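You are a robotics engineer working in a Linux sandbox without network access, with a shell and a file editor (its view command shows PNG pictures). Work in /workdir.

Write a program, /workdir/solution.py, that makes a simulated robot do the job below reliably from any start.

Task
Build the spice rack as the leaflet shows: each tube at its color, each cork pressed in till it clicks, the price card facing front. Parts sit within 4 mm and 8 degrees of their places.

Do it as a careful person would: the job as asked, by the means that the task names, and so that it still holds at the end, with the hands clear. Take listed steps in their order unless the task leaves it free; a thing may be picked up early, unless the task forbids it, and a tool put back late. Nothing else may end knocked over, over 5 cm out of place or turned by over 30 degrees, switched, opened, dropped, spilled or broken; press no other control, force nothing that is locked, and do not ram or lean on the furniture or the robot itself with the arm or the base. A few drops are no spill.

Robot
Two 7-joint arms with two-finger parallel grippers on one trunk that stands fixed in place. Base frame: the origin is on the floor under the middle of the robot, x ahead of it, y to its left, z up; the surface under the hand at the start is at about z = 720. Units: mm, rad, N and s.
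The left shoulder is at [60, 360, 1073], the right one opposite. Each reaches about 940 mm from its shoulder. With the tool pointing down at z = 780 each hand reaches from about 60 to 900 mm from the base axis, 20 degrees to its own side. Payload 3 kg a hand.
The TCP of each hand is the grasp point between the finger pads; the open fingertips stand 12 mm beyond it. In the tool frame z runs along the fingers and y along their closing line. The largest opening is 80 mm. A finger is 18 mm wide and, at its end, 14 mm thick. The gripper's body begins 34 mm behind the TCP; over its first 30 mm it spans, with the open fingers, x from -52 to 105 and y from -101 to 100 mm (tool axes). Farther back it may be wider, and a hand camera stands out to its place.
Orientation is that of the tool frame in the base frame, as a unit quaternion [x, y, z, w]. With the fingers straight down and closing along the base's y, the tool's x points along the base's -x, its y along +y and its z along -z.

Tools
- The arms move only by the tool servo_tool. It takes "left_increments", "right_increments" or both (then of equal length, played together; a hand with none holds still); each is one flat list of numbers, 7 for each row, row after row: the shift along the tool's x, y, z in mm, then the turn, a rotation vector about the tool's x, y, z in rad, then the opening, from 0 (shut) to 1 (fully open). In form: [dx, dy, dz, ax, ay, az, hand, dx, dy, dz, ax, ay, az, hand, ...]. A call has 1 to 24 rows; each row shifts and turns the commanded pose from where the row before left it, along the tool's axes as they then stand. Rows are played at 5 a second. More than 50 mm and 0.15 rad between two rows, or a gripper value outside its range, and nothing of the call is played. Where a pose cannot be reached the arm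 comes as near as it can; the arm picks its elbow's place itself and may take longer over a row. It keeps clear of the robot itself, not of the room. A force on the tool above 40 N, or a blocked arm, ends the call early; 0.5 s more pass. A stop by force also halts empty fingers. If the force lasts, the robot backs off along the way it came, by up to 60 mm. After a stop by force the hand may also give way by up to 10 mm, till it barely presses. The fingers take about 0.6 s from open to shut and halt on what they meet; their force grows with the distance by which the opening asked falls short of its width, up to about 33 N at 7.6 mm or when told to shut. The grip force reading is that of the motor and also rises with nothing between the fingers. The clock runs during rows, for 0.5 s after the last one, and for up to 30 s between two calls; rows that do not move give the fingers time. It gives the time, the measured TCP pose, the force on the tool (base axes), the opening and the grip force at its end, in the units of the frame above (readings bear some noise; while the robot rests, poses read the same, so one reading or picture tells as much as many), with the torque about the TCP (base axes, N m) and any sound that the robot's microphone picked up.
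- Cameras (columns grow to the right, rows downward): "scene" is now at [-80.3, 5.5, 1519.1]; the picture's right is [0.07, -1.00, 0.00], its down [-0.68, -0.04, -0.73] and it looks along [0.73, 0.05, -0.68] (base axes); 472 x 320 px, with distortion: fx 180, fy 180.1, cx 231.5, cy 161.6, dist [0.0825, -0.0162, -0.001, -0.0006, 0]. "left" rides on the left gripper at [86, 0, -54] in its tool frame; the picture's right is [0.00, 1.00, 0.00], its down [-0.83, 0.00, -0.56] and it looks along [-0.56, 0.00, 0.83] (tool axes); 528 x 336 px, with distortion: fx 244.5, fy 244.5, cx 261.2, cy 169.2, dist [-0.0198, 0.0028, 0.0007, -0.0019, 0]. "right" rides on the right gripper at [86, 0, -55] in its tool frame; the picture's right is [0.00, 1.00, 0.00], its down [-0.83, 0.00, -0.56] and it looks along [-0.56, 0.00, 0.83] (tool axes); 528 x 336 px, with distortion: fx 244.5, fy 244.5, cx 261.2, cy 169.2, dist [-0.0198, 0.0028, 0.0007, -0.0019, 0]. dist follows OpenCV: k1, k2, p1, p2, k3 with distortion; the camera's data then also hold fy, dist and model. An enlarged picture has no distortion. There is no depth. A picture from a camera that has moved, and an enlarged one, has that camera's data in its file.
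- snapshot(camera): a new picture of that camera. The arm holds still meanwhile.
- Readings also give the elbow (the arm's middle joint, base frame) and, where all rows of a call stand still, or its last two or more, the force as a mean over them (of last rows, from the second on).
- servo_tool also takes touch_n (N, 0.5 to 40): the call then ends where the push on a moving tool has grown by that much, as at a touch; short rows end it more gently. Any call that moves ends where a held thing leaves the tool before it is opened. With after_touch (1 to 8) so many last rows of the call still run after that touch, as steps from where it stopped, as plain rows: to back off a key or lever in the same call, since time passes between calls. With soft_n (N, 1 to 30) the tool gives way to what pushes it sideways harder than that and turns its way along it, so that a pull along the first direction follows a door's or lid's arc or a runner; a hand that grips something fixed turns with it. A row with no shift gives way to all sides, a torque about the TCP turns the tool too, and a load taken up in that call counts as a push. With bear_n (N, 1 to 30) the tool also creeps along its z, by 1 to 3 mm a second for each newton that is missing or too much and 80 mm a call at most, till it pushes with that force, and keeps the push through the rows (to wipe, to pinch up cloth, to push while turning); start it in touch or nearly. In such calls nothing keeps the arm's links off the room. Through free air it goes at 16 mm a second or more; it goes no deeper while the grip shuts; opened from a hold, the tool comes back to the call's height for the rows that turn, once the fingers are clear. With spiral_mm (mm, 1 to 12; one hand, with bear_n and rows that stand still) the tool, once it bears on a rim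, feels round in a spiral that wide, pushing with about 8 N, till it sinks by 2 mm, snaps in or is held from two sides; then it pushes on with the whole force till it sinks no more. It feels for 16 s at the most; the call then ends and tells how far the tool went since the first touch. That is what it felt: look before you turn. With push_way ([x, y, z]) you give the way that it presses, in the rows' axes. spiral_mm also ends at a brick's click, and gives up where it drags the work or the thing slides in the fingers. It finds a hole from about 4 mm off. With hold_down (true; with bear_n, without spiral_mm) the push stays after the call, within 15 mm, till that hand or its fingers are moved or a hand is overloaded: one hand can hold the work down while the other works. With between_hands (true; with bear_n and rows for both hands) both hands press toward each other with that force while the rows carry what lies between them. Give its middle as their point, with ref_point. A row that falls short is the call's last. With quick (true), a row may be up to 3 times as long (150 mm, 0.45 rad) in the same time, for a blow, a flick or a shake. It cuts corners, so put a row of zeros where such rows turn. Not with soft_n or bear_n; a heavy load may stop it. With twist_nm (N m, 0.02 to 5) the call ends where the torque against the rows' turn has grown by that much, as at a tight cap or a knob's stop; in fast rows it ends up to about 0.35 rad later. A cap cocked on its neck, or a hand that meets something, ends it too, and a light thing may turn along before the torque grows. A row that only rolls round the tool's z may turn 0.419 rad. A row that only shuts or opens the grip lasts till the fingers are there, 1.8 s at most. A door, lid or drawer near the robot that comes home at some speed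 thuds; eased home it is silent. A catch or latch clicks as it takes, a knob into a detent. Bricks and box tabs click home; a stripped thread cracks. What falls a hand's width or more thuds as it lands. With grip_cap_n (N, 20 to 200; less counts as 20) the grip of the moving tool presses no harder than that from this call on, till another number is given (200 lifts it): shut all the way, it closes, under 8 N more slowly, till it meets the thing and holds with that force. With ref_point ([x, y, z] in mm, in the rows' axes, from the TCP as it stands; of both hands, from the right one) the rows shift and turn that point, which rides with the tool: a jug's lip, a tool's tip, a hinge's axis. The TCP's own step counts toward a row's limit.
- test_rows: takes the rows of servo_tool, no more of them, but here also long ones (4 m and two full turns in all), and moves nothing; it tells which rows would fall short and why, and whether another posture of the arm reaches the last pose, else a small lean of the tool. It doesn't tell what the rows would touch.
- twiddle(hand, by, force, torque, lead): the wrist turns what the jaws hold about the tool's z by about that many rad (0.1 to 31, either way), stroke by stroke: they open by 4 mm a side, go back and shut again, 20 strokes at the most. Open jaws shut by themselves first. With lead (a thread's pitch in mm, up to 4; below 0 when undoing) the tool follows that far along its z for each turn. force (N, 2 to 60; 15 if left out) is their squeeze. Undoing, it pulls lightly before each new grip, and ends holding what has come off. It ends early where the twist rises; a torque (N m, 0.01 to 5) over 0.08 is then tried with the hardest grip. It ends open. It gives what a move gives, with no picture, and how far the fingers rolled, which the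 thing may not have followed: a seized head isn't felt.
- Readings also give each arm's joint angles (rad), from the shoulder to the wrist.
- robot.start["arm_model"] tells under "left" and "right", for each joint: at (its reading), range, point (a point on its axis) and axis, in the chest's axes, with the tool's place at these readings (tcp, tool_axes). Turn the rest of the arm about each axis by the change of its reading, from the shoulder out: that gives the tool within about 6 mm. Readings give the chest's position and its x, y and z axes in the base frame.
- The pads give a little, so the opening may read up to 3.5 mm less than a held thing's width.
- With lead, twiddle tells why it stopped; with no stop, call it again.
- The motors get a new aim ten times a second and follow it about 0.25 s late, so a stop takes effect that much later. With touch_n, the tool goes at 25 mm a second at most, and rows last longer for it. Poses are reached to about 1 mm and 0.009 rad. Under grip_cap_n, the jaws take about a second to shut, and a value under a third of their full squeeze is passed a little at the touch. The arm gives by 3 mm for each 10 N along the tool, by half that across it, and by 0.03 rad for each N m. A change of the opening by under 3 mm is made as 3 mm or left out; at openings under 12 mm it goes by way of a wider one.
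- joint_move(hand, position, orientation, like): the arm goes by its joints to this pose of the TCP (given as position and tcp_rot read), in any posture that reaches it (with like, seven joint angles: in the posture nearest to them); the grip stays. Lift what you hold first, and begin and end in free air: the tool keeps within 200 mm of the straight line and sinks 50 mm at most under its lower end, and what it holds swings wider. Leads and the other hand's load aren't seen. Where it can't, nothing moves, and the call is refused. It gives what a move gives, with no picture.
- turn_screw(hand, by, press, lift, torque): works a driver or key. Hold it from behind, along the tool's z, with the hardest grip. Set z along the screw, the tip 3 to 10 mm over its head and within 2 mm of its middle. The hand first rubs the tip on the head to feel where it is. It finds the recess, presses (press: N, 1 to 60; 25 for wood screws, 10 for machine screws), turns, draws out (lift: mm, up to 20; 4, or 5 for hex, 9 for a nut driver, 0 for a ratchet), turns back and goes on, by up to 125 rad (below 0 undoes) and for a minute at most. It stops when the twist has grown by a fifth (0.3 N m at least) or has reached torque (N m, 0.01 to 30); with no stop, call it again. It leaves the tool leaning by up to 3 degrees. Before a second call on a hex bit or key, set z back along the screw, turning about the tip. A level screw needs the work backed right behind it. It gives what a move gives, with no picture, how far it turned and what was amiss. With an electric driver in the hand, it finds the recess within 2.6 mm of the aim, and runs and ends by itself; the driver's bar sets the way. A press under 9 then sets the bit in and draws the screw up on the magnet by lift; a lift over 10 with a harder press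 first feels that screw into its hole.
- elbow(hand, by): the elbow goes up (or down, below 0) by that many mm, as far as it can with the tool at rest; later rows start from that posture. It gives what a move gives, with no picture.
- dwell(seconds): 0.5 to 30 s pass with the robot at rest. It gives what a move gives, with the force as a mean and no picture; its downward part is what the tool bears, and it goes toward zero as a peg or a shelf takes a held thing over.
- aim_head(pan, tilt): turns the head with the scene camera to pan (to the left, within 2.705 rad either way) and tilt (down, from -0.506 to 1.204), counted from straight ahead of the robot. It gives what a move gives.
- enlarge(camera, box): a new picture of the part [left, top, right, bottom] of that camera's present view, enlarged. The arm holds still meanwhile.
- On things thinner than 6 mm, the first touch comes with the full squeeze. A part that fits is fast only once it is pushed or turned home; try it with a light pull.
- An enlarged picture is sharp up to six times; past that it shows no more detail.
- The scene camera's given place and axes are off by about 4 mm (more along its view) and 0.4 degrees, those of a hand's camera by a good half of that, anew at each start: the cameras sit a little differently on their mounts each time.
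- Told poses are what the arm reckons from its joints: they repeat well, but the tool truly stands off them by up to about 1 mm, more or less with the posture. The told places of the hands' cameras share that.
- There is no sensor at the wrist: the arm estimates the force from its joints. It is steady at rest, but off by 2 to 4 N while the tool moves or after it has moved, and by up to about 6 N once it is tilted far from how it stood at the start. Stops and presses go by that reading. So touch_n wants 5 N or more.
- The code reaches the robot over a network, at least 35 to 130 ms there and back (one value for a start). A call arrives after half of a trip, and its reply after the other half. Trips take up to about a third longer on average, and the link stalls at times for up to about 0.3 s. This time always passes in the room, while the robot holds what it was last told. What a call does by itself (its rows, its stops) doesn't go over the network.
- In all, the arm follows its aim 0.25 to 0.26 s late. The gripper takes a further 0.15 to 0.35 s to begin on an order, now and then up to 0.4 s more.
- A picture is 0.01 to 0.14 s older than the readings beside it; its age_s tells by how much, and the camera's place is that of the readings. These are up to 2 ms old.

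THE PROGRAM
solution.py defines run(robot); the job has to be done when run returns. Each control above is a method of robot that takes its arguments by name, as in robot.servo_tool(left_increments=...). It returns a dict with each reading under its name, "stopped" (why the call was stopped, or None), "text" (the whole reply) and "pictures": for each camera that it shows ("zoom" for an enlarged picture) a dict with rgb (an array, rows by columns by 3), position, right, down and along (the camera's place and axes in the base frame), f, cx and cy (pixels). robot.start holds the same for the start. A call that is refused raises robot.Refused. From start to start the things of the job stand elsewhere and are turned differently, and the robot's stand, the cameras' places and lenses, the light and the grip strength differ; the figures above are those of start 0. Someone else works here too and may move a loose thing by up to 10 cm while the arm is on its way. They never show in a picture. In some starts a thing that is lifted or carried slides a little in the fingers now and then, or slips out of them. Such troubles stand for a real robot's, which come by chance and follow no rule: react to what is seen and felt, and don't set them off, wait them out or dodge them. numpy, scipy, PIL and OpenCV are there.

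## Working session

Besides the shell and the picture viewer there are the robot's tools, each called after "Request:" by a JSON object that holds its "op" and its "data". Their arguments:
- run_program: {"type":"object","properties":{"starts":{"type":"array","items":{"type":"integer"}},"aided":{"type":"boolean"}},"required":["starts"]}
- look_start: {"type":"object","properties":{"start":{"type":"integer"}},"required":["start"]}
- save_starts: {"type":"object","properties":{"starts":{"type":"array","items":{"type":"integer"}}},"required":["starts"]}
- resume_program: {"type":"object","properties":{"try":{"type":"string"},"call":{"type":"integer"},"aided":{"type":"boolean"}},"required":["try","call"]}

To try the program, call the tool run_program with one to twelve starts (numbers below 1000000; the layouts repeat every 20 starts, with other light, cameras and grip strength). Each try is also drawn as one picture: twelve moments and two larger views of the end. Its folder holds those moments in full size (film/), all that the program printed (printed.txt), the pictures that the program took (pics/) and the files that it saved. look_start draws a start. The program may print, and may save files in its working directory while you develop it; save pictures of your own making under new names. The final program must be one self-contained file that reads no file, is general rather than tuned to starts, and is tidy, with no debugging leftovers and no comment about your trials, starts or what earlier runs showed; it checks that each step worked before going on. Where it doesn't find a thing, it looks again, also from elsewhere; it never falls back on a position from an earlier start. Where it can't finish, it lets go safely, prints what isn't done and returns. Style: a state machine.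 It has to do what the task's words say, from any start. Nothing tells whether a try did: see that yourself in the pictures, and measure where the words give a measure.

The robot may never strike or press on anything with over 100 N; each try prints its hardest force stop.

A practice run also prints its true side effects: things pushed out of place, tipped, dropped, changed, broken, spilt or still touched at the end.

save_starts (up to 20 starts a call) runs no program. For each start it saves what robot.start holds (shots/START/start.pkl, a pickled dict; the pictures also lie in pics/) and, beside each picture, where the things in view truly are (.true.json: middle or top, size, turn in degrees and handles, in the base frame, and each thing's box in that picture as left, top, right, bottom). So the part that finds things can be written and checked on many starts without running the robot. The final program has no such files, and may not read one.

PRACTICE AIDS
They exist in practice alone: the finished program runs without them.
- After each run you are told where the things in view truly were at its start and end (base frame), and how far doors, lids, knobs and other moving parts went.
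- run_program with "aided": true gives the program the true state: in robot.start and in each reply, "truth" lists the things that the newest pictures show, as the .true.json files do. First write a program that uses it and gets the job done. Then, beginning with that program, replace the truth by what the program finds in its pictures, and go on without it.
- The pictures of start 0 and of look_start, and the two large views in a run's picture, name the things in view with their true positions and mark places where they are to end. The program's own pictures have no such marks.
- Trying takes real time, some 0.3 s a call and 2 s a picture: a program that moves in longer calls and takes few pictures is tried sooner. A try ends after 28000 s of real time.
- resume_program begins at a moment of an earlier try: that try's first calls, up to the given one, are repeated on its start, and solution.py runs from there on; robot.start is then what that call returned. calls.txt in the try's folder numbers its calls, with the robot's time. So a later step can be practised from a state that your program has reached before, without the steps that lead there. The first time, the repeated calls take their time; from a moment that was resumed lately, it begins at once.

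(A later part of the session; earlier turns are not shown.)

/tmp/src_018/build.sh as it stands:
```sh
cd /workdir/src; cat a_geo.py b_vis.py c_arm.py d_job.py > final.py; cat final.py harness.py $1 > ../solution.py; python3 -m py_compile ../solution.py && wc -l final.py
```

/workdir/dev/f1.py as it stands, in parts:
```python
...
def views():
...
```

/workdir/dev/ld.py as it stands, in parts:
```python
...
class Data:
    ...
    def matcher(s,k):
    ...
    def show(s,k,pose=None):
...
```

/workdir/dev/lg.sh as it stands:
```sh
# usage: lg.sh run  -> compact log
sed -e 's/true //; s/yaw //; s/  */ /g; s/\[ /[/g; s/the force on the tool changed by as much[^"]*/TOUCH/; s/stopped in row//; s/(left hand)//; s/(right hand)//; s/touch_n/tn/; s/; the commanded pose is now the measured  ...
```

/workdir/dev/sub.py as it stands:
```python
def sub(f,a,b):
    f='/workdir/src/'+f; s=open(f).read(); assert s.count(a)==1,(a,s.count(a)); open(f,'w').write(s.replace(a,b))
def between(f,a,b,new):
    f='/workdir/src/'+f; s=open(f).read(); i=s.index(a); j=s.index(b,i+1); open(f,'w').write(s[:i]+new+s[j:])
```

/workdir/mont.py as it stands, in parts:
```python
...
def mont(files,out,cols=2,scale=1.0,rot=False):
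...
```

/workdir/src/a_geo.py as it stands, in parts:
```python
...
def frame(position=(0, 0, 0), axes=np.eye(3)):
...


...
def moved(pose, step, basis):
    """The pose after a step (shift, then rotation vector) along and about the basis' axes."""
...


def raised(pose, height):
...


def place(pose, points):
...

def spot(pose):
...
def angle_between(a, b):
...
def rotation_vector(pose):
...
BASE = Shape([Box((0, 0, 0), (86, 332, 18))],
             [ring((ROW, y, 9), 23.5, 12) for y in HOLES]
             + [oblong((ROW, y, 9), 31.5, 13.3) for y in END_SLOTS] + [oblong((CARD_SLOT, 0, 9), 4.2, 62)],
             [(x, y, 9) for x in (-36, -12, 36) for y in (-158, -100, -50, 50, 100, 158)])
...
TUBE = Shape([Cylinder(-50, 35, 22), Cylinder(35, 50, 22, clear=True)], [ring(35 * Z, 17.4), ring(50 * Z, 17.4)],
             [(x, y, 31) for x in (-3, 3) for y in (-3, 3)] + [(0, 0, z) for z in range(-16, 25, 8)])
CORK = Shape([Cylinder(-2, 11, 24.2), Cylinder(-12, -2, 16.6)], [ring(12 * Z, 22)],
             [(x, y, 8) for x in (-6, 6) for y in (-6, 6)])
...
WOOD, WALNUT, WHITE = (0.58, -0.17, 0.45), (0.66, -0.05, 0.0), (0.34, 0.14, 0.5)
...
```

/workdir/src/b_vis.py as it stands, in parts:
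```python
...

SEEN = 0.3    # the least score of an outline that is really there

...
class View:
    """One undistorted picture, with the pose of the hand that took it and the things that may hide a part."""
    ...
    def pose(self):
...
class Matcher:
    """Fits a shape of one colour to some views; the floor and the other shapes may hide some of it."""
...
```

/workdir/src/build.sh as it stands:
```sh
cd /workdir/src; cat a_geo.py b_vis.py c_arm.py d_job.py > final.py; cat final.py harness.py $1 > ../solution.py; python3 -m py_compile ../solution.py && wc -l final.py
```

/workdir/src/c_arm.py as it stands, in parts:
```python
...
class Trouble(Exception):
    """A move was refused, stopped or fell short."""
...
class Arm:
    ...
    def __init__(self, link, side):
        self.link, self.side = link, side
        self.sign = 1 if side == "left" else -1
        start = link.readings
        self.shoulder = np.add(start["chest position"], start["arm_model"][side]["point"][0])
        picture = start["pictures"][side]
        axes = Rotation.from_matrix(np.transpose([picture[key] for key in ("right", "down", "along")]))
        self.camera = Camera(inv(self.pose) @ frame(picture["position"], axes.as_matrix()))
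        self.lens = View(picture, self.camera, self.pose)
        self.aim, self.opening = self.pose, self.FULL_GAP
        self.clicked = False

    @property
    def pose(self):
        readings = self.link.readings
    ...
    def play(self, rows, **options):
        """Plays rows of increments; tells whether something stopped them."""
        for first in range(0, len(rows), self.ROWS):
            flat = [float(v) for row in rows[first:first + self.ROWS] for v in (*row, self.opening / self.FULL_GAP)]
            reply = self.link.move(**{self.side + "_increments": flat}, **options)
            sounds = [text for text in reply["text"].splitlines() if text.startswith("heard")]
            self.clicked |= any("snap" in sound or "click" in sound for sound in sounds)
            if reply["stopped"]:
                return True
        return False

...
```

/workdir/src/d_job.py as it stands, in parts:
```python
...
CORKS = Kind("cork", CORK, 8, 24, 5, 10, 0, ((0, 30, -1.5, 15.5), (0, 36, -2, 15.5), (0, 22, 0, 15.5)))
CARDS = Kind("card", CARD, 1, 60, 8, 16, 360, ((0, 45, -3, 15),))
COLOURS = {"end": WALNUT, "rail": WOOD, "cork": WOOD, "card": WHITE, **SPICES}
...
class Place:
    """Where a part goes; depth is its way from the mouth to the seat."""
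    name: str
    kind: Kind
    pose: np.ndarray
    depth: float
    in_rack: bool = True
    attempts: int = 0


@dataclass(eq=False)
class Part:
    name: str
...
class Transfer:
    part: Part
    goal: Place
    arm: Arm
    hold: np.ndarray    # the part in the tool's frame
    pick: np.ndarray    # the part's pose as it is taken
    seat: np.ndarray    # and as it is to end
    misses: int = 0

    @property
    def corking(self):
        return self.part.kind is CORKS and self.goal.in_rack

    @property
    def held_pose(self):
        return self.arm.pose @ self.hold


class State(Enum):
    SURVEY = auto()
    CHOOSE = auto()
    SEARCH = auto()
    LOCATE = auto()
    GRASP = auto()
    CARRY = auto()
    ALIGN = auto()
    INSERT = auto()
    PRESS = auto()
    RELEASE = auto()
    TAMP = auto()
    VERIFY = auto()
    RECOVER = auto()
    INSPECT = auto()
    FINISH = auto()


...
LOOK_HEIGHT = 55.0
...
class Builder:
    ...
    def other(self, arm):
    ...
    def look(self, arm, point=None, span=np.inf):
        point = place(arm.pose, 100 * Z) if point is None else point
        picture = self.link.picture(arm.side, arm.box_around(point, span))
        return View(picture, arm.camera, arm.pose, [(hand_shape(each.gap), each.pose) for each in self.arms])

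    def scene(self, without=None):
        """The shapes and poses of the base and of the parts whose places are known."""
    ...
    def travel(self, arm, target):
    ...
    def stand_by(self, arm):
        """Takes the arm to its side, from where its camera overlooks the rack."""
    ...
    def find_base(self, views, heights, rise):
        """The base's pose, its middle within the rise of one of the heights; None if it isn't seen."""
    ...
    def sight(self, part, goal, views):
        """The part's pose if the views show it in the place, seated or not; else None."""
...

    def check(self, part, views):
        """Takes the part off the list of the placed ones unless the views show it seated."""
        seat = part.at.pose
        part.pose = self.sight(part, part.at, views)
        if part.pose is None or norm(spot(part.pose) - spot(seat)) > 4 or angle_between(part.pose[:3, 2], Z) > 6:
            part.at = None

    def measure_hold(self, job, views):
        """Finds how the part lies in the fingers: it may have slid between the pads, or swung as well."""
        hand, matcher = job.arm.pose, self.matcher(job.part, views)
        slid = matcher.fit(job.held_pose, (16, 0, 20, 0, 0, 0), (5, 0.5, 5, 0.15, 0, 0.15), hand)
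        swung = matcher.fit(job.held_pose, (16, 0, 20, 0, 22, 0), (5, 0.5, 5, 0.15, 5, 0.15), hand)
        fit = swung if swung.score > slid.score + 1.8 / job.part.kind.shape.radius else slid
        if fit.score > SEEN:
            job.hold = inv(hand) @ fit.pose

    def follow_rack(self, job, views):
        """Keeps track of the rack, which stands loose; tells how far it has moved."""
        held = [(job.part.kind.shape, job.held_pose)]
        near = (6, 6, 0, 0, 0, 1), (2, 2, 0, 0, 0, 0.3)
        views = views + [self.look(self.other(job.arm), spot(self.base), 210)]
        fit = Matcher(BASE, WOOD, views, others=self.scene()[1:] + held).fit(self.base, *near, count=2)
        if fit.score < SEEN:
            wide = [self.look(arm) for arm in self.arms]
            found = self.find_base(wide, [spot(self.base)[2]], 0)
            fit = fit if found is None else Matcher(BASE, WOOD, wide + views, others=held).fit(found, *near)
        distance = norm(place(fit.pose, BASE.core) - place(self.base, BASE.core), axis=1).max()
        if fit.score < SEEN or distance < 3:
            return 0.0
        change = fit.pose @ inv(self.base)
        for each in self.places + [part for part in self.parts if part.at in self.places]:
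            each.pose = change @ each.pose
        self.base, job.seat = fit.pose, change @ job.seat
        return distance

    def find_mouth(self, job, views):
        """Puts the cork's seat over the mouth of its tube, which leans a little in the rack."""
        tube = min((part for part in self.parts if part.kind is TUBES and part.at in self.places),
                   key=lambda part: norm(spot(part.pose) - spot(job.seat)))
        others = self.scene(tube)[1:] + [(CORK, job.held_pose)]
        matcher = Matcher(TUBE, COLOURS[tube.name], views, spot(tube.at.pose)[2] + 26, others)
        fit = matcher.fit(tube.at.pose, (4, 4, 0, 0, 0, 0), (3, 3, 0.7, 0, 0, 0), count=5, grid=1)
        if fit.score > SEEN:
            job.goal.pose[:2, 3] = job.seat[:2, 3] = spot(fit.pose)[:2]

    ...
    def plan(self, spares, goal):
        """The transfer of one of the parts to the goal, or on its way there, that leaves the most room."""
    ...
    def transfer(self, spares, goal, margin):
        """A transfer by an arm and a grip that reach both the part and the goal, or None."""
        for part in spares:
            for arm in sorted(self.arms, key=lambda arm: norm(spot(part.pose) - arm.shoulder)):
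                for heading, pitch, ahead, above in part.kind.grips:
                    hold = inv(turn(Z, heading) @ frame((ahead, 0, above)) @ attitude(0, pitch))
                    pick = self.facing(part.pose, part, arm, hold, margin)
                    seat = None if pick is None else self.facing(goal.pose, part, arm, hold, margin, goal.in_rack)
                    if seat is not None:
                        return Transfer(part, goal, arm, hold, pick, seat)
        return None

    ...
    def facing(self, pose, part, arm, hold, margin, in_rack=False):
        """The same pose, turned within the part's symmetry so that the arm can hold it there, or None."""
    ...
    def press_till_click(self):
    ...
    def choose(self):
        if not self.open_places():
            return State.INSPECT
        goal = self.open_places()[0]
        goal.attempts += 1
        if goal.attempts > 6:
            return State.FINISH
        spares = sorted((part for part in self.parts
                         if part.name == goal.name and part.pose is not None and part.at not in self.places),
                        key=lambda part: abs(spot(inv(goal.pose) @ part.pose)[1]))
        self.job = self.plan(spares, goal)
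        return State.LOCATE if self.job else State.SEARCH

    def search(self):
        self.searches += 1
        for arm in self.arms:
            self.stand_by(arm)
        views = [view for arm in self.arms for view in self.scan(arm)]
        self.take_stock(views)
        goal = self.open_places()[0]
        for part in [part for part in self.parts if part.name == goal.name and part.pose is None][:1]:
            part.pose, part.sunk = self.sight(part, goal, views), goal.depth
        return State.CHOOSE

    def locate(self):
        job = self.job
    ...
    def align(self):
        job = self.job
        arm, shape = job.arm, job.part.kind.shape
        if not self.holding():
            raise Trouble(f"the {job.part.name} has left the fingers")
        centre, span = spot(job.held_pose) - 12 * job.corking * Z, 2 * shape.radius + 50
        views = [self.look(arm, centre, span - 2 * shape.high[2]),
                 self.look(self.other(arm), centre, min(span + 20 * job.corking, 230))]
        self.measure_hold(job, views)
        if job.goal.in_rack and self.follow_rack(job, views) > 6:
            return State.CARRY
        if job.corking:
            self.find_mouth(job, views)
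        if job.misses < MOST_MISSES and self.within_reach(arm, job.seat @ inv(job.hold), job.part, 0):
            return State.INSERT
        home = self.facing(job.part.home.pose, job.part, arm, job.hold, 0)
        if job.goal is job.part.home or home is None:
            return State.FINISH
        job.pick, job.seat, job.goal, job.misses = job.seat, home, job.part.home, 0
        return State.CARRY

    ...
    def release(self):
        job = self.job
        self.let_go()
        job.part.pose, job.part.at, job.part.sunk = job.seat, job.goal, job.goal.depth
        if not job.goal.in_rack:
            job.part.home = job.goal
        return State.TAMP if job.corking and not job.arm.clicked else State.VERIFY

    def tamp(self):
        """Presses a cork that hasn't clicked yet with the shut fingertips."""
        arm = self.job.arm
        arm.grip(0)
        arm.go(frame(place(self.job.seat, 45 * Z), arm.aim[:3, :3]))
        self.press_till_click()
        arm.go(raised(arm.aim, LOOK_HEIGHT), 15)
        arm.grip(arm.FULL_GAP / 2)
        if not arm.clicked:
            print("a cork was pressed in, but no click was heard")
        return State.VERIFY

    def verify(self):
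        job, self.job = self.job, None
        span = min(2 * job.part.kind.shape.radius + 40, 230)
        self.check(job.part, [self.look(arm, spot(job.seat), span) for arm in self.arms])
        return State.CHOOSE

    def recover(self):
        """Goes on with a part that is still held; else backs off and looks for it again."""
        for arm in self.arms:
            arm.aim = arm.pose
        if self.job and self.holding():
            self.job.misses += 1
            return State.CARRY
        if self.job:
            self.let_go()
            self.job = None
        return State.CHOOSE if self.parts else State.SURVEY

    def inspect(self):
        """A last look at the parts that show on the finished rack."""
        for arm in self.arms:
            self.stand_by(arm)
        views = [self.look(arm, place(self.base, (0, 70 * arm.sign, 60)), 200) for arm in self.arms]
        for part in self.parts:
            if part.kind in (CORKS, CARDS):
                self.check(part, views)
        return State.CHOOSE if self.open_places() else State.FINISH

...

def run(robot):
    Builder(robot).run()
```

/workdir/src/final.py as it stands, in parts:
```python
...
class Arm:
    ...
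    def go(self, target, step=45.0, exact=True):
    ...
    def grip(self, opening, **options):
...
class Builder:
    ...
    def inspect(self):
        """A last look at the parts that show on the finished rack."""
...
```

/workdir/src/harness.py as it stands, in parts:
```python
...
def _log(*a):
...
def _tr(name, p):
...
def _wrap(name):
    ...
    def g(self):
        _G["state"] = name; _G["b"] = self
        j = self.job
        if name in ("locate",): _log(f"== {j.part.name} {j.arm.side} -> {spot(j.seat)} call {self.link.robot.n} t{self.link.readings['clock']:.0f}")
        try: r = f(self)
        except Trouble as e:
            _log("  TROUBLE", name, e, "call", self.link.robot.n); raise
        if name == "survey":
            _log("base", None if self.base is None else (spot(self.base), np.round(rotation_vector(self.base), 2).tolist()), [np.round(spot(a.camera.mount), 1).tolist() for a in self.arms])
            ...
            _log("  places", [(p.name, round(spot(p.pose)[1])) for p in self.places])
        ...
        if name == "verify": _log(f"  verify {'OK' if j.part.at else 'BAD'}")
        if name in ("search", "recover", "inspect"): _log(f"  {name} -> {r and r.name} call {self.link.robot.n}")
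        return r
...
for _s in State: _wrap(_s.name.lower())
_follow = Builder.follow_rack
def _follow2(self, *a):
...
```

```bash
cd /workdir && cat > dev/t13.py <<'EOF'
exec(open('/workdir/dev/ld.py').read())
for run in sys.argv[1:]:
    D=Data(run); print(run)
    base=next(f['pose'] for f in D.fits if f['shape']=='BASE' and f['state']=='align')
    rows=[]
    for k,f in enumerate(D.fits):
        if f['state']=='align' and f['shape']=='BASE' and len(f['views'])==3:
            m=D.matcher(k); own,obs,rack=m.views
            m.views=[rack]
            t=time.time()
            fit=m.fit(base,(0,0,0,0.8,0.8,0),(0,0,0,0.4,0.4,0.1),rack.pose,count=2)
            dt=time.time()-t
            C=fit.pose@inv(base)
            h=D.fits[k-2]; mh=D.matcher(k-2)
            e0=spot(h['out'])-h['truth']['centre'] if h['truth'] else np.zeros(3)
            mh.views[1].hand=inv(C)@mh.views[1].hand
            f2=mh.fit(h['pose'],h['spans'],h['slack'],h['basis'])
            e1=spot(f2.pose)-h['truth']['centre'] if h['truth'] else np.zeros(3)
            if norm(e0)>10: e0=e1=np.zeros(3)*np.nan
            print(f"{h['name']:7s}{D.pics[rack.index]['side'][0]} s={fit.score:.2f} shift {np.round(spot(fit.pose)-spot(base),1)} rot {np.round(rotation_vector(inv(rack.pose)@C@rack.pose),2)} hold s {h['score']:.2f}->{f2.score:.2f} err {np.round(e0,1)} -> {np.round(e1,1)}")
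            rows.append((e0,e1))
    print('rms',np.sqrt(np.nanmean(np.array(rows)**2,axis=0)))
EOF
(python3 dev/t13.py 023_start14 022_start10 > /tmp/a.txt &  python3 dev/t13.py 023_start15 023_start11 023_start12 > /tmp/b.txt; wait); head -26 /tmp/a.txt; head -28 /tmp/b.txt; grep -A1 -h -e rms  /tmp/a.txt /tmp/b.txt
```

```text
023_start14
end    r s=0.88 shift [-1.6  0.8 -0.5] rot [0.06 0.17 0.12] hold s 0.69->0.80 err [-2.  -0.1  1. ] -> [-0.3 -0.1  1.3]
end    r s=0.86 shift [-1.5  0.8 -0.5] rot [0.06 0.16 0.1 ] hold s 0.66->0.71 err [-2.8  0.1 -0.1] -> [-0.8  0.   0.3]
rail   r s=0.84 shift [-1.6  0.8 -0.6] rot [0.07 0.17 0.07] hold s 0.72->0.73 err [-0.   0.6 -0.5] -> [0.1 0.  0.2]
yellow r s=0.83 shift [-1.7  0.8 -0.6] rot [0.07 0.17 0.08] hold s 0.50->0.53 err [-1.3  0.6 -1.7] -> [-1.1  0.3 -1.1]
red    r s=0.83 shift [-1.7  0.8 -0.6] rot [0.07 0.18 0.08] hold s 0.51->0.54 err [-0.7  0.8 -2. ] -> [-0.4  0.4 -1.3]
green  r s=0.82 shift [-1.6  0.8 -0.7] rot [0.07 0.17 0.08] hold s 0.49->0.49 err [-0.9  0.6 -1.7] -> [-0.4  0.1 -0.6]
cream  r s=0.81 shift [-1.7  0.8 -0.7] rot [0.07 0.17 0.07] hold s 0.44->0.52 err [-1.1  1.4 -1.6] -> [-0.4 -0.2 -0.9]
brown  r s=0.80 shift [-1.7  0.8 -0.7] rot [0.08 0.18 0.07] hold s 0.48->0.50 err [-0.9  0.5 -2.2] -> [-0.5  0.  -1.3]
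pink   r s=0.80 shift [-1.8  0.9 -0.7] rot [0.08 0.19 0.09] hold s 0.51->0.54 err [-1.   0.6 -2.1] -> [-0.5 -0.1 -1.2]
black  r s=0.79 shift [-1.6  0.6 -0.9] rot [0.1  0.15 0.09] hold s 0.49->0.52 err [-1.3  0.3 -2.3] -> [-1.  -0.1 -1.4]
purple r s=0.78 shift [-1.7  0.7 -0.9] rot [0.1  0.17 0.11] hold s 0.54->0.55 err [-0.7  0.7 -2.4] -> [-0.4  0.3 -1.5]
cork   r s=0.77 shift [-1.3  0.6 -0.5] rot [0.06 0.12 0.11] hold s 0.63->0.64 err [-0.9  0.6  0.1] -> [-0.6  0.3  0.7]
cork   r s=0.77 shift [-1.9  1.2  0.1] rot [-0.01  0.21  0.09] hold s 0.50->0.63 err [nan nan nan] -> [nan nan nan]
cork   r s=0.78 shift [-0.9  0.6  0. ] rot [0.   0.1  0.06] hold s 0.59->0.63 err [-1. -0.  0.] -> [-0.9 -0.1  0. ]
cork   l s=0.64 shift [0.9 0.2 0.8] rot [-0.08  0.11 -0.15] hold s 0.58->0.60 err [nan nan nan] -> [nan nan nan]
cork   l s=0.65 shift [0.7 0.1 0.8] rot [-0.08  0.09 -0.16] hold s 0.57->0.57 err [nan nan nan] -> [nan nan nan]
cork   l s=0.66 shift [0.7 0.2 0.8] rot [-0.08  0.09 -0.16] hold s 0.58->0.60 err [0.1 0.9 1.2] -> [-0.3  0.4  0.2]
cork   l s=0.65 shift [ 0.2 -0.1  0.6] rot [-0.06  0.03 -0.13] hold s 0.60->0.61 err [nan nan nan] -> [nan nan nan]
cork   l s=0.65 shift [-0.2 -0.2  0.2] rot [-0.02 -0.01 -0.12] hold s 0.61->0.62 err [-0.1  0.6  1.1] -> [-0.2  0.4  0.7]
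card   l s=0.65 shift [ 0.7  0.5 -0.1] rot [ 0.02  0.11 -0.12] hold s 0.88->0.91 err [0.2 1.1 1.2] -> [0.  0.7 0.8]
rms [[1.16 0.7  1.54]
 [0.57 0.29 0.96]]
022_start10
end    r s=0.87 shift [-1.1  0.7 -0. ] rot [0.01 0.13 0.02] hold s 0.68->0.78 err [-0.4 -0.4  0.4] -> [ 0.7 -0.4  0.2]
end    r s=0.85 shift [-1.1  0.7 -0.1] rot [0.01 0.13 0.03] hold s 0.68->0.69 err [-1.2  0.2 -0.7] -> [ 0.4  0.2 -0.8]
023_start15
end    r s=0.85 shift [ 0.8 -0.1  1.1] rot [-0.12 -0.06 -0.06] hold s 0.72->0.71 err [ 1.2  0.5 -0.1] -> [ 1.   0.6 -1.9]
end    r s=0.83 shift [ 0.8 -0.1  1.1] rot [-0.12 -0.07 -0.07] hold s 0.70->0.69 err [1.2 0.3 0.2] -> [ 0.5  0.3 -1.2]
rail   r s=0.80 shift [ 0.9 -0.1  1.1] rot [-0.12 -0.07 -0.08] hold s 0.67->0.67 err [-0.3 -0.1 -0.1] -> [-0.2  0.1 -1.1]
rail   r s=0.81 shift [0.4 0.4 1.5] rot [-0.16 -0.   -0.03] hold s 0.48->0.48 err [-1.3  6.3  4.2] -> [-1.1  1.1  4.4]
rail   r s=0.81 shift [0.4 0.8 2.5] rot [-0.27  0.01 -0.05] hold s 0.66->0.66 err [-0.4  0.2  1. ] -> [-0.2  0.7 -1.4]
rail   r s=0.79 shift [ 0.8 -0.   1.1] rot [-0.12 -0.06 -0.07] hold s 0.49->0.50 err [-0.  -0.7 -5.7] -> [-0.3  0.4 -1.6]
rail   r s=0.80 shift [-0.3  1.1  2.2] rot [-0.24  0.09  0.  ] hold s 0.68->0.65 err [0.  0.4 0.9] -> [ 0.1  0.4 -0.9]
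rail   r s=0.80 shift [0.4 0.4 1.5] rot [-0.16 -0.01 -0.03] hold s 0.49->0.49 err [0.1 0.6 3.3] -> [0.2 0.3 2.9]
rail   r s=0.80 shift [0.6 0.3 1.6] rot [-0.17 -0.03 -0.03] hold s 0.47->0.47 err [-1.1 -0.1  4.6] -> [-1.  -0.3  3.8]
yellow r s=0.80 shift [0.7 0.2 1.5] rot [-0.16 -0.04 -0.03] hold s 0.52->0.53 err [-0.1  0.  -1. ] -> [-0.2  0.1 -0.9]
red    r s=0.79 shift [ 1.2 -0.3  1.2] rot [-0.13 -0.11 -0.06] hold s 0.48->0.51 err [ 0.3 -0.4 -1.6] -> [-0.   0.1 -2.9]
green  r s=0.79 shift [0.8 0.2 1.7] rot [-0.18 -0.05 -0.02] hold s 0.50->0.51 err [ 0.2  0.  -0.7] -> [-0.2  0.6 -2.4]
cream  r s=0.77 shift [0.8 0.3 1.8] rot [-0.2  -0.05 -0.04] hold s 0.52->0.50 err [-0.3 -0.1 -1.1] -> [-0.4  0.  -1.4]
brown  r s=0.76 shift [0.8 0.3 1.9] rot [-0.21 -0.05 -0.04] hold s 0.47->0.46 err [-0.5 -0.8 -1.3] -> [-0.9 -0.3 -3.1]
pink   r s=0.76 shift [0.8 0.3 2. ] rot [-0.21 -0.05 -0.05] hold s 0.52->0.52 err [ 0.5 -0.1  0.9] -> [ 0.5 -0.2  1.7]
black  r s=0.74 shift [0.9 0.2 1.9] rot [-0.21 -0.06 -0.05] hold s 0.51->0.50 err [ 0.3  0.2 -1.1] -> [ 0.1  0.6 -2.6]
purple r s=0.72 shift [0.3 1.  2.8] rot [-0.3   0.04 -0.04] hold s 0.51->0.54 err [-0.3 -0.4 -1. ] -> [-0.5 -0.2 -1.5]
cork   r s=0.70 shift [-0.1  0.8  1.9] rot [-0.21  0.07 -0.09] hold s 0.63->0.61 err [-0.5 -0.1 -0. ] -> [-0.8  0.5 -2.1]
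cork   r s=0.72 shift [2.1 0.3 4. ] rot [-0.44 -0.15 -0.12] hold s 0.55->0.55 err [nan nan nan] -> [nan nan nan]
cork   r s=0.68 shift [2.1 0.3 3.9] rot [-0.43 -0.15 -0.12] hold s 0.56->0.59 err [nan nan nan] -> [nan nan nan]
cork   r s=0.68 shift [2.  0.4 4. ] rot [-0.44 -0.12 -0.13] hold s 0.57->0.55 err [nan nan nan] -> [nan nan nan]
cork   r s=0.69 shift [2.4 0.1 3.8] rot [-0.42 -0.18 -0.11] hold s 0.55->0.56 err [nan nan nan] -> [nan nan nan]
cork   r s=0.69 shift [2.4 0.1 3.9] rot [-0.42 -0.18 -0.11] hold s 0.55->0.55 err [nan nan nan] -> [nan nan nan]
cork   r s=0.69 shift [2.2 0.2 3.8] rot [-0.41 -0.16 -0.1 ] hold s 0.58->0.62 err [nan nan nan] -> [nan nan nan]
cork   r s=0.69 shift [2.2 0.1 3.8] rot [-0.41 -0.17 -0.1 ] hold s 0.57->0.60 err [nan nan nan] -> [nan nan nan]
cork   r s=0.69 shift [1.9 0.4 3.7] rot [-0.41 -0.12 -0.15] hold s 0.59->0.60 err [nan nan nan] -> [nan nan nan]
cork   r s=0.69 shift [1.8 0.4 3.8] rot [-0.42 -0.11 -0.15] hold s 0.60->0.56 err [nan nan nan] -> [nan nan nan]
rms [[1.16 0.7  1.54]
 [0.57 0.29 0.96]]
--
rms [[0.43 0.46 1.14]
 [0.44 0.35 0.94]]
--
rms [[0.6  1.37 2.2 ]
 [0.5  0.53 1.94]]
--
rms [[0.31 0.81 1.12]
 [0.32 0.62 1.72]]
--
rms [[0.5  0.53 0.95]
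 [0.41 0.49 0.95]]
```

```bash
cd /workdir && sh dev/lg.sh 023_start15 | awk '/^== yellow/{exit} /^== rail/{p=1} p' | cut -c1-200; cat > /tmp/v.py <<'EOF'
exec(open('/workdir/dev/ld.py').read())
D=Data('023_start15')
ks=[k for k,f in enumerate(D.fits) if f['state']=='align' and f['shape']=='RAIL']
ims=[]
for k in (ks[0],ks[2],ks[6]): ims+=D.show(k)
import inspect; print(inspect.signature(mont))
mont(ims,'/tmp/m.png',2)
EOF
python3 /tmp/v.py; cat mont.py
```

```text
== rail left -> [824.4 69.8 799.7] call 71 t134
 fit35 RAIL v[27] s=0.86/0.95 at [677.2 70.5 744.6] d [-0.1 0.4 0.4] [0. 0. -0.2] [677.0, 70.0, 745.0] -90.0 tilt 0 err [0.2 0.5 -0.4] 0.2s
 fit36 RAIL v[28, 29] s=0.67/0.40 at [823.7 69.9 835.9] d [0.6 0.1 -0.4] [0. -0. -0.1] [824.0, 70.0, 836.0] -90.0 tilt 0 err [-0.3 -0.1 -0.1] 0.4s
 fit37 RAIL v[28, 29] s=0.67/0.40 at [823.7 69.9 835.8] d [0.5 0.1 -0.3] [0. 0.2 -0.1] [824.0, 70.0, 836.0] -90.0 tilt 0 err [-0.3 -0.1 -0.2] 0.5s
 RACK moved 3.0 to [814.7 71.3 736.7] 
 hold [-0.3 0.1 2.5] pitch 25.0 -> INSERT
 #87 t164 l {'tn': 7.0} [826.6, 72.1, 813.6] F[0.0, 0.0, 0.5] gap 51.7 [" 5 : TOUCH"]
 #88 t181 l {'spiral_mm': 4, 'bear_n': 8} [826.8, 73.6, 808.7] F[-1.2, -1.4, 8.4] gap 51.7 ['the left: [-0.3, 1.6, -0.2]']
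 insert -> CARRY short 16.2 clicked False [827.0, 73.0, 816.0] -90.0 tilt 2 err [-0. 0.3 -0.1]
 fit39 RAIL v[31, 32] s=0.48/0.44 at [825.7 77.3 839.2] d [-3.5 0.8 -6. ] [-0. -0. 0.] [827.0, 71.0, 835.0] -90.0 tilt 2 err [-1.3 6.3 4.2] 0.6s
 fit40 RAIL v[31, 32] s=0.67/0.48 at [826.2 71.6 834.6] d [-0.4 0.2 0.5] [-0.1 2.2 0. ] [827.0, 71.0, 835.0] -90.0 tilt 2 err [-0.8 0.6 -0.4] 0.7s
 hold [-0.6 0.4 3. ] pitch 22.8 -> INSERT
 #97 t192 l {'tn': 7.0} [827.8, 72.6, 814.5] F[-0.4, 0.4, 2.1] gap 51.7 [" 5 : TOUCH"]
 #98 t209 l {'spiral_mm': 4, 'bear_n': 8} [830.3, 73.4, 814.1] F[0.5, 0.1, 8.8] gap 51.7 ['the left: [2.7, 1.1, -0.2]']
 insert -> CARRY short 15.7 clicked False [830.0, 73.0, 816.0] -90.0 tilt 1 err [-0.5 0. -0.6]
 fit42 RAIL v[34, 35] s=0.66/0.42 at [826.6 71.2 837. ] d [1. -0.1 -0.9] [-0.1 0. 0.1] [827.0, 71.0, 836.0] -90.0 tilt 0 err [-0.4 0.2 1. ] 0.5s
 fit43 RAIL v[34, 35] s=0.67/0.39 at [826.6 71.2 837.3] d [1.1 -0.1 -1.2] [-0.1 -0.3 0. ] [827.0, 71.0, 836.0] -90.0 tilt 0 err [-0.4 0.2 1.3] 0.6s
 RACK moved 3.3 to [816.4 74.2 736.7] 
 hold [0.4 0.3 2. ] pitch 22.8 -> INSERT
 #107 t219 l {'tn': 7.0} [827.6, 73.9, 814.2] F[-1.1, -0.3, 1.8] gap 51.7 [" 4 : TOUCH"]
 #108 t226 l {'spiral_mm': 4, 'bear_n': 8} [825.5, 71.0, 808.8] F[0.2, -0.3, 3.3] gap 51.7 ['the left: [-2.5, -3.0, -5.4]', ' 2 : it sank and bears again, or is held from two sides']
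 insert -> CARRY short 16.1 clicked False [825.0, 70.0, 815.0] -91.0 tilt 2 err [-0.1 -0.1 0.9]
 fit45 RAIL v[37, 38] s=0.49/0.56 at [829. 74.3 829.3] d [-2.3 -0.1 5.9] [0. 0. -0.1] [829.0, 75.0, 835.0] -90.0 tilt 2 err [-0. -0.7 -5.7] 0.6s
 fit46 RAIL v[37, 38] s=0.71/0.46 at [828.8 74.8 834.8] d [-0.5 0. 0.5] [-0.1 -2. -0. ] [829.0, 75.0, 835.0] -90.0 tilt 2 err [-0.2 -0.2 -0.2] 0.7s
 RACK moved 3.5 to [814.5 71.5 736.7] 
 hold [-0.2 0.3 2.6] pitch 24.8 -> CARRY
 fit48 RAIL v[40, 41] s=0.76/0.89 at [678. 70.3 769.8] d [0.5 -0.7 0.6] [0. 0. -0.1] [677.0, 71.0, 770.0] -90.0 tilt 0 err [1. -0.7 -0.2] 0.6s
 fit49 RAIL v[40, 41] s=0.78/0.90 at [677.8 70.4 770.2] d [0.6 -0.5 0.1] [0. -0.2 -0.1] [677.0, 71.0, 770.0] -90.0 tilt 0 err [0.8 -0.6 0.2] 0.6s
 hold [0.4 -0.2 2.7] pitch 25.0 -> INSERT
 #121 t242 l {'tn': 7.0} [677.4, 71.7, 747.3] F[0.3, 0.2, 1.5] gap 51.7 [" 4 : TOUCH"]
 insert -> RELEASE short 0.4 clicked False [677.0, 71.0, 745.0] -90.0 tilt 0 err [0.6 -0.8 0. ]
 fit50 RAIL v[42, 43] s=0.87/0.97 at [676.9 70.9 744.6] d [-0.3 0.4 -5. ] [0.1 0.9 -0. ] 0.5s
 verify OK
== rail left -> [826.5 71.5 799.7] call 125 t245
 fit51 RAIL v[44] s=0.87/0.96 at [676.4 71.2 744.8] d [-0.6 0.3 0.3] [0. -0. -0.3] [676.0, 71.0, 745.0] -90.0 tilt 0 err [0.4 0.2 -0.2] 0.3s
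 fit52 RAIL v[45, 46] s=0.68/0.41 at [826. 71.4 836.9] d [0.4 0.2 -1.2] [0.1 0. -0. ] [826.0, 71.0, 836.0] -90.0 tilt 1 err [0. 0.4 0.9] 0.6s
 fit53 RAIL v[45, 46] s=0.69/0.43 at [826. 71.2 836.7] d [0.5 0.2 -0.9] [0.1 0.2 -0. ] [826.0, 71.0, 836.0] -90.0 tilt 1 err [0. 0.2 0.7] 0.7s
 hold [-0.3 0.2 2.4] pitch 25.0 -> INSERT
 #138 t263 l {'tn': 7.0} [826.6, 72.0, 814.6] F[0.6, -1.3, 3.5] gap 51.7 [" 4 : TOUCH"]
 #139 t280 l {'spiral_mm': 4, 'bear_n': 8} [826.2, 66.7, 811.1] F[4.4, 1.8, 9.5] gap 51.7 ['the left: [-0.5, -5.1, -3.7]']
 insert -> CARRY short 16.2 clicked False [826.0, 66.0, 815.0] -90.0 tilt 2 err [0.2 0.1 0.9]
 fit55 RAIL v[48, 49] s=0.49/0.37 at [826.1 71.6 838.3] d [0.8 0.2 -2.4] [0. 0. -0.] [826.0, 71.0, 835.0] -90.0 tilt 2 err [0.1 0.6 3.3] 0.5s
 fit56 RAIL v[48, 49] s=0.69/0.39 at [826.2 70.9 835. ] d [-0. 0.1 0.9] [0. 1.5 -0. ] [826.0, 71.0, 835.0] -90.0 tilt 2 err [0.2 -0.1 -0. ] 0.6s
 hold [-0.2 0.3 3.3] pitch 23.5 -> INSERT
 #151 t294 l {'tn': 7.0} [826.9, 71.6, 810.0] F[-0.1, -1.0, 1.0] gap 51.7 [" 6 : TOUCH"]
 #152 t311 l {'spiral_mm': 4, 'bear_n': 8} [829.6, 74.3, 811.0] F[-6.3, 0.7, 10.6] gap 51.7 ['the left: [2.6, 2.9, 1.2]']
 insert -> CARRY short 16.3 clicked False [830.0, 73.0, 816.0] -89.0 tilt 2 err [-0.2 -0. 0.1]
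 fit58 RAIL v[51, 52] s=0.47/0.34 at [825.9 71.9 840.6] d [1.8 0.3 -4.4] [-0. 0. 0.] [827.0, 72.0, 836.0] -90.0 tilt 1 err [-1.1 -0.1 4.6] 0.5s
 fit59 RAIL v[51, 52] s=0.69/0.37 at [826.4 71.7 836.2] d [0.1 -0.2 -0.3] [-0. 1.7 -0.1] [827.0, 72.0, 836.0] -90.0 tilt 1 err [-0.6 -0.3 0.2] 0.7s
 hold [-0. 0.1 3.1] pitch 21.8 -> INSERT
 #164 t324 l {'tn': 7.0} [826.1, 73.6, 814.9] F[-0.2, -0.1, 2.0] gap 51.7 [" 5 : TOUCH"]
 #165 t330 l {'spiral_mm': 4, 'bear_n': 8} [824.4, 70.6, 804.0] F[1.1, -0.9, 2.5] gap 51.7 ['the left: [-1.7, -2.8, -11.0]', ' 2 : it sank and bears again, or is held from two sides']
 insert -> RELEASE short 1.4 clicked False [824.0, 69.0, 801.0] -90.0 tilt 0 err [0.3 0.5 0.1]
 fit61 RAIL v[54, 55] s=0.76/0.75 at [824.2 69.6 801.2] d [-2.4 -1.9 -3.6] [0.1 0.3 0.1] 0.5s
 verify OK
(files, out, cols=2, scale=1.0, rot=False)
import sys,cv2,numpy as np,glob
def mont(files,out,cols=2,scale=1.0,rot=False):
    ims=[cv2.imread(f) if isinstance(f,str) else f for f in files]
    if rot: ims=[i[::-1,::-1].copy() for i in ims]
    ims=[cv2.resize(i,None,fx=scale,fy=scale,interpolation=cv2.INTER_CUBIC if scale>1 else cv2.INTER_AREA) for i in ims]
    for i,f in zip(ims,files):
        if isinstance(f,str): cv2.putText(i,f.split('/')[-1][:-4],(3,12),0,0.45,(0,255,255),1)
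    h=max(i.shape[0] for i in ims); w=max(i.shape[1] for i in ims)
    rows=(len(ims)+cols-1)//cols
    o=np.zeros((rows*h,cols*w,3),np.uint8)
    for k,i in enumerate(ims): o[k//cols*h:k//cols*h+i.shape[0],k%cols*w:k%cols*w+i.shape[1]]=i
    cv2.imwrite(out,o)
if __name__=='__main__':
    a=sys.argv[1:]
    rot='-r' in a
    if rot: a.remove('-r')
    mont(a[3:],a[0],int(a[1]),float(a[2]),rot)
```

```bash
cd /workdir && cat > /tmp/ed.py <<'EOF'
exec(open('/workdir/dev/sub.py').read())
sub('c_arm.py',"""        self.clicked = False

    @property
    def pose""","""        self.trim = np.eye(4)    # the error of the told pose, as far as it is known while the arm rests
        self.clicked = False

    @property
    def pose""")
sub('c_arm.py','''        """Plays rows of increments; tells whether something stopped them."""
''','''        """Plays rows of increments; tells whether something stopped them."""
        self.trim = np.eye(4)
''')
sub('d_job.py',"return View(picture, arm.camera, arm.pose, [(hand","return View(picture, arm.camera, arm.trim @ arm.pose, [(hand")
between('d_job.py',"    def follow_rack(","    def find_mouth(",'''    def sees_rack(self, arm, held=()):
        """Whether the arm sees the base in its place; trims the arm's view so that they agree."""
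        view = self.look(arm, spot(self.base), 210)
        matcher = Matcher(BASE, WOOD, [view], others=[*self.scene()[1:], *held])
        fit = matcher.fit(self.base, (0, 0, 0, 0.8, 0.8, 0), (0, 0, 0, 0.4, 0.4, 0.1), view.pose, count=2)
        if fit.score > PLAINLY_SEEN:
            arm.trim = self.base @ inv(fit.pose) @ arm.trim
        return fit.score > PLAINLY_SEEN

    def shift_rack(self, base):
        change = base @ inv(self.base)
        for each in self.places + [part for part in self.parts if part.at in self.places]:
            each.pose = change @ each.pose
        self.base, self.job.seat = base, change @ self.job.seat

    def measure_rack(self, arm, held):
        """Corrects the place of the rack, which stands loose, by the view of the hand above it."""
        matcher = Matcher(BASE, WOOD, [self.look(arm, spot(self.base), 300)], others=[*self.scene()[1:], *held])
        fit = matcher.fit(self.base, (8, 8, 0, 0, 0, 1.5), (2, 2, 0, 0, 0, 0.3))
        if fit.score > SEEN:
            self.shift_rack(fit.pose)

    def find_rack(self):
        found = self.find_base([self.look(arm) for arm in self.arms], [spot(self.base)[2]], 0)
        if found is None:
            raise Trouble("the rack is not seen")
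        self.shift_rack(found)

''')
sub('b_vis.py',"SEEN = 0.3    # the least score of an outline that is really there","SEEN, PLAINLY_SEEN = 0.3, 0.5    # the least scores of an outline that is really there")
between('d_job.py',"        centre, span = spot(job.held_pose)","        if job.corking:\n            self.find_mouth",'''        held = [(shape, job.held_pose)]
        if job.goal.in_rack and job.misses:
            self.measure_rack(arm, held)
        if job.goal.in_rack and not self.sees_rack(self.other(arm), held):
            self.find_rack()
            self.measure_rack(arm, held)
        centre, span = spot(job.held_pose) - 12 * job.corking * Z, 2 * shape.radius + 50
        views = [self.look(arm, centre, span - 2 * shape.high[2]),
                 self.look(self.other(arm), centre, min(span + 20 * job.corking, 230))]
        self.measure_hold(job, views)
''')
EOF
python3 /tmp/ed.py; sed -n '/def align/,/def insert/p' src/d_job.py
```

```text
    def align(self):
        job = self.job
        arm, shape = job.arm, job.part.kind.shape
        if not self.holding():
            raise Trouble(f"the {job.part.name} has left the fingers")
        held = [(shape, job.held_pose)]
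        if job.goal.in_rack and job.misses:
            self.measure_rack(arm, held)
        if job.goal.in_rack and not self.sees_rack(self.other(arm), held):
            self.find_rack()
            self.measure_rack(arm, held)
        centre, span = spot(job.held_pose) - 12 * job.corking * Z, 2 * shape.radius + 50
        views = [self.look(arm, centre, span - 2 * shape.high[2]),
                 self.look(self.other(arm), centre, min(span + 20 * job.corking, 230))]
        self.measure_hold(job, views)
        if job.corking:
            self.find_mouth(job, views)
        if job.misses < MOST_MISSES and self.within_reach(arm, job.seat @ inv(job.hold), job.part, 0):
            return State.INSERT
        home = self.facing(job.part.home.pose, job.part, arm, job.hold, 0)
        if job.goal is job.part.home or home is None:
            return State.FINISH
        job.pick, job.seat, job.goal, job.misses = job.seat, home, job.part.home, 0
        return State.CARRY

    def insert(self):
```

```bash
cd /workdir && cat > /tmp/ed.py <<'EOF'
exec(open('/workdir/dev/sub.py').read())
between('d_job.py',"    def find_rack(","    def find_mouth(","")
between('d_job.py',"        if job.goal.in_rack and job.misses:","        centre, span = spot(job.held_pose)",'''        if job.goal.in_rack and (job.misses or job.tracked):
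            self.measure_rack(job)
        if job.goal.in_rack and not self.sees_rack(self.other(arm), [job.load]) and not job.tracked:
            return State.TRACK
''')
sub('d_job.py',"        held = [(shape, job.held_pose)]\n","")
sub('d_job.py',"    def insert(self):",'''    def track(self):
        """Finds the rack again, which stands loose and may have been moved."""
        job = self.job
        job.tracked = True
        found = self.find_base([self.look(arm) for arm in self.arms], [spot(self.base)[2]], 0)
        if found is not None:
            self.shift_rack(found)
            self.measure_rack(job)
            self.stand_by(self.other(job.arm))
        return State.CARRY

    def insert(self):''')
between('d_job.py',"    def measure_rack(","    def find_mouth(",'''    def measure_rack(self, job):
        """Corrects the rack's place by the view of the hand that carries a part above it."""
        matcher = Matcher(BASE, WOOD, [self.look(job.arm, spot(self.base), 300)], others=[*self.scene()[1:], job.load])
        fit = matcher.fit(self.base, (8, 8, 0, 0, 0, 1.5), (2, 2, 0, 0, 0, 0.3))
        if fit.score > SEEN:
            self.shift_rack(fit.pose)

''')
sub('d_job.py',"others = self.scene(tube)[1:] + [(CORK, job.held_pose)]\n        matcher = Matcher(TUBE, COLOURS[tube.name], views, spot(tube.at.pose)[2] + 26, others)",
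 "matcher = Matcher(TUBE, COLOURS[tube.name], views, spot(tube.at.pose)[2] + 26, [*self.scene(tube)[1:], job.load])")
sub('d_job.py',"    misses: int = 0\n","    misses: int = 0\n    tracked: bool = False\n")
sub('d_job.py',"        return self.arm.pose @ self.hold\n","""        return self.arm.pose @ self.hold

    @property
    def load(self):
        return self.part.kind.shape, self.held_pose
""")
sub('d_job.py',"    INSERT = auto()","    TRACK = auto()\n    INSERT = auto()")
# seated test, verify, inspect, tamp
between('d_job.py',"    def check(self, part, views):","    def measure_hold(","")
sub('d_job.py',"    attempts: int = 0\n","""    attempts: int = 0

    def seats(self, pose):
        return norm(spot(pose) - spot(self.pose)) < 4 and angle_between(pose[:3, 2], Z) < 6
""")
between('d_job.py',"    def tamp(self):","    def recover(self):",'''    def tamp(self):
        """Presses a cork that hasn't clicked yet with the shut fingertips."""
        job, arm = self.job, self.job.arm
        self.stand_by(self.other(arm))
        arm.grip(0)
        arm.clicked = False
        self.travel(arm, frame(place(job.seat, 45 * Z), (job.seat @ inv(job.hold))[:3, :3]))
        self.press_till_click()
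        arm.go(raised(arm.aim, LOOK_HEIGHT), 15)
        arm.grip(arm.FULL_GAP / 2)
        if not arm.clicked:
            print("a cork was pressed in, but no click was heard")
        return State.VERIFY

    def verify(self):
        job, part = self.job, self.job.part
        span = min(2 * part.kind.shape.radius + 40, 230)
        part.pose = self.sight(part, job.goal, [self.look(arm, spot(job.seat), span) for arm in self.arms])
        if part.pose is not None and (job.corking and job.arm.clicked or job.goal.seats(part.pose)):
            part.at = job.goal
        self.job = None
        return State.CHOOSE

''')
sub('d_job.py',"job.part.pose, job.part.at, job.part.sunk = job.seat, job.goal, job.goal.depth","job.part.pose, job.part.sunk = job.seat, job.goal.depth")
sub('d_job.py',"""        views = [self.look(arm, place(self.base, (0, 70 * arm.sign, 60)), 200) for arm in self.arms]
        for part in self.parts:
            if part.kind in (CORKS, CARDS):
                self.check(part, views)
""","""        if all([self.sees_rack(arm) for arm in self.arms]):
            views = [self.look(arm, place(self.base, (0, 70 * arm.sign, 60)), 200) for arm in self.arms]
            for part in self.parts:
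                if part.kind in (CORKS, CARDS) and self.sight(part, part.at, views) is None:
                    part.pose = part.at = None
""")
sub('d_job.py',"""        return State.LOCATE if self.job else State.SEARCH
""","""        if self.job is None:
            return State.SEARCH
        return State.TAMP if self.job.corking and goal.seats(self.job.pick) else State.LOCATE
""")
sub('d_job.py',"""self.sight(part, goal, views), goal.depth
""","""self.sight(part, goal, views), goal.depth
            if part.pose is not None and part.kind is not CORKS and goal.seats(part.pose):
                part.at = goal
""")
s=open('/workdir/src/harness.py').read()
i=s.index("_follow = Builder"); j=s.index("def run(robot)")
s=s[:i]+'''_shift = Builder.shift_rack
def _shift2(self, base):
    _log(f"  RACK moved {norm(spot(base) - spot(self.base)):.1f} to {spot(base)} {_tr('base', spot(base))}")
    _shift(self, base)
Builder.shift_rack = _shift2
'''+s[j:]
s=s.replace('("search", "recover", "inspect")','("search", "recover", "inspect", "track")')
open('/workdir/src/harness.py','w').write(s)
EOF
python3 /tmp/ed.py
cat > src/x_probe.py <<'EOF'
# log only: the own wide view of the rack at each align
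_mh = Builder.measure_hold
def _mh2(self, job, views):
    if job.goal.in_rack:
        m = Matcher(BASE, WOOD, [self.look(job.arm, spot(self.base), 300)], others=[*self.scene()[1:], job.load])
        f = m.fit(self.base, (8, 8, 0, 0, 0, 1.5), (2, 2, 0, 0, 0, 0.3))
        _log(f"  PROBE {job.part.name} {job.arm.side[0]} s={f.score:.2f} {spot(f.pose) - (812, 70, 738)} {rotation_vector(f.pose)[2]:.2f}")
    _mh(self, job, views)
Builder.measure_hold = _mh2
EOF
sh src/build.sh x_probe.py; sed -n '/def choose/,/def locate/p' src/d_job.py
```

```text
1280 final.py
    def choose(self):
        if not self.open_places():
            return State.INSPECT
        goal = self.open_places()[0]
        goal.attempts += 1
        if goal.attempts > 6:
            return State.FINISH
        spares = sorted((part for part in self.parts
                         if part.name == goal.name and part.pose is not None and part.at not in self.places),
                        key=lambda part: abs(spot(inv(goal.pose) @ part.pose)[1]))
        self.job = self.plan(spares, goal)
        if self.job is None:
            return State.SEARCH
        return State.TAMP if self.job.corking and goal.seats(self.job.pick) else State.LOCATE

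    def search(self):
        self.searches += 1
        for arm in self.arms:
            self.stand_by(arm)
        views = [view for arm in self.arms for view in self.scan(arm)]
        self.take_stock(views)
        goal = self.open_places()[0]
        for part in [part for part in self.parts if part.name == goal.name and part.pose is None][:1]:
            part.pose, part.sunk = self.sight(part, goal, views), goal.depth
            if part.pose is not None and part.kind is not CORKS and goal.seats(part.pose):
                part.at = goal
        return State.CHOOSE

    def locate(self):
```

```bash
cd /workdir && cat > /tmp/ed.py <<'EOF'
exec(open('/workdir/dev/sub.py').read())
sub('d_job.py',"""    def seats(self, pose):
""","""    def holds(self, pose):
        return norm(spot(pose) - spot(self.pose)) < 15

    def seats(self, pose):
""")
sub('d_job.py',"self.job = self.plan(spares, goal)","self.job = self.plan([part for part in spares if goal.holds(part.pose)] or spares, goal)")
sub('d_job.py',"pick = self.facing(part.pose, part, arm, hold, margin)","pick = self.facing(part.pose, part, arm, hold, margin, goal.in_rack and goal.holds(part.pose))")
EOF
python3 /tmp/ed.py; sh src/build.sh x_probe.py
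```

```text
1283 final.py
```

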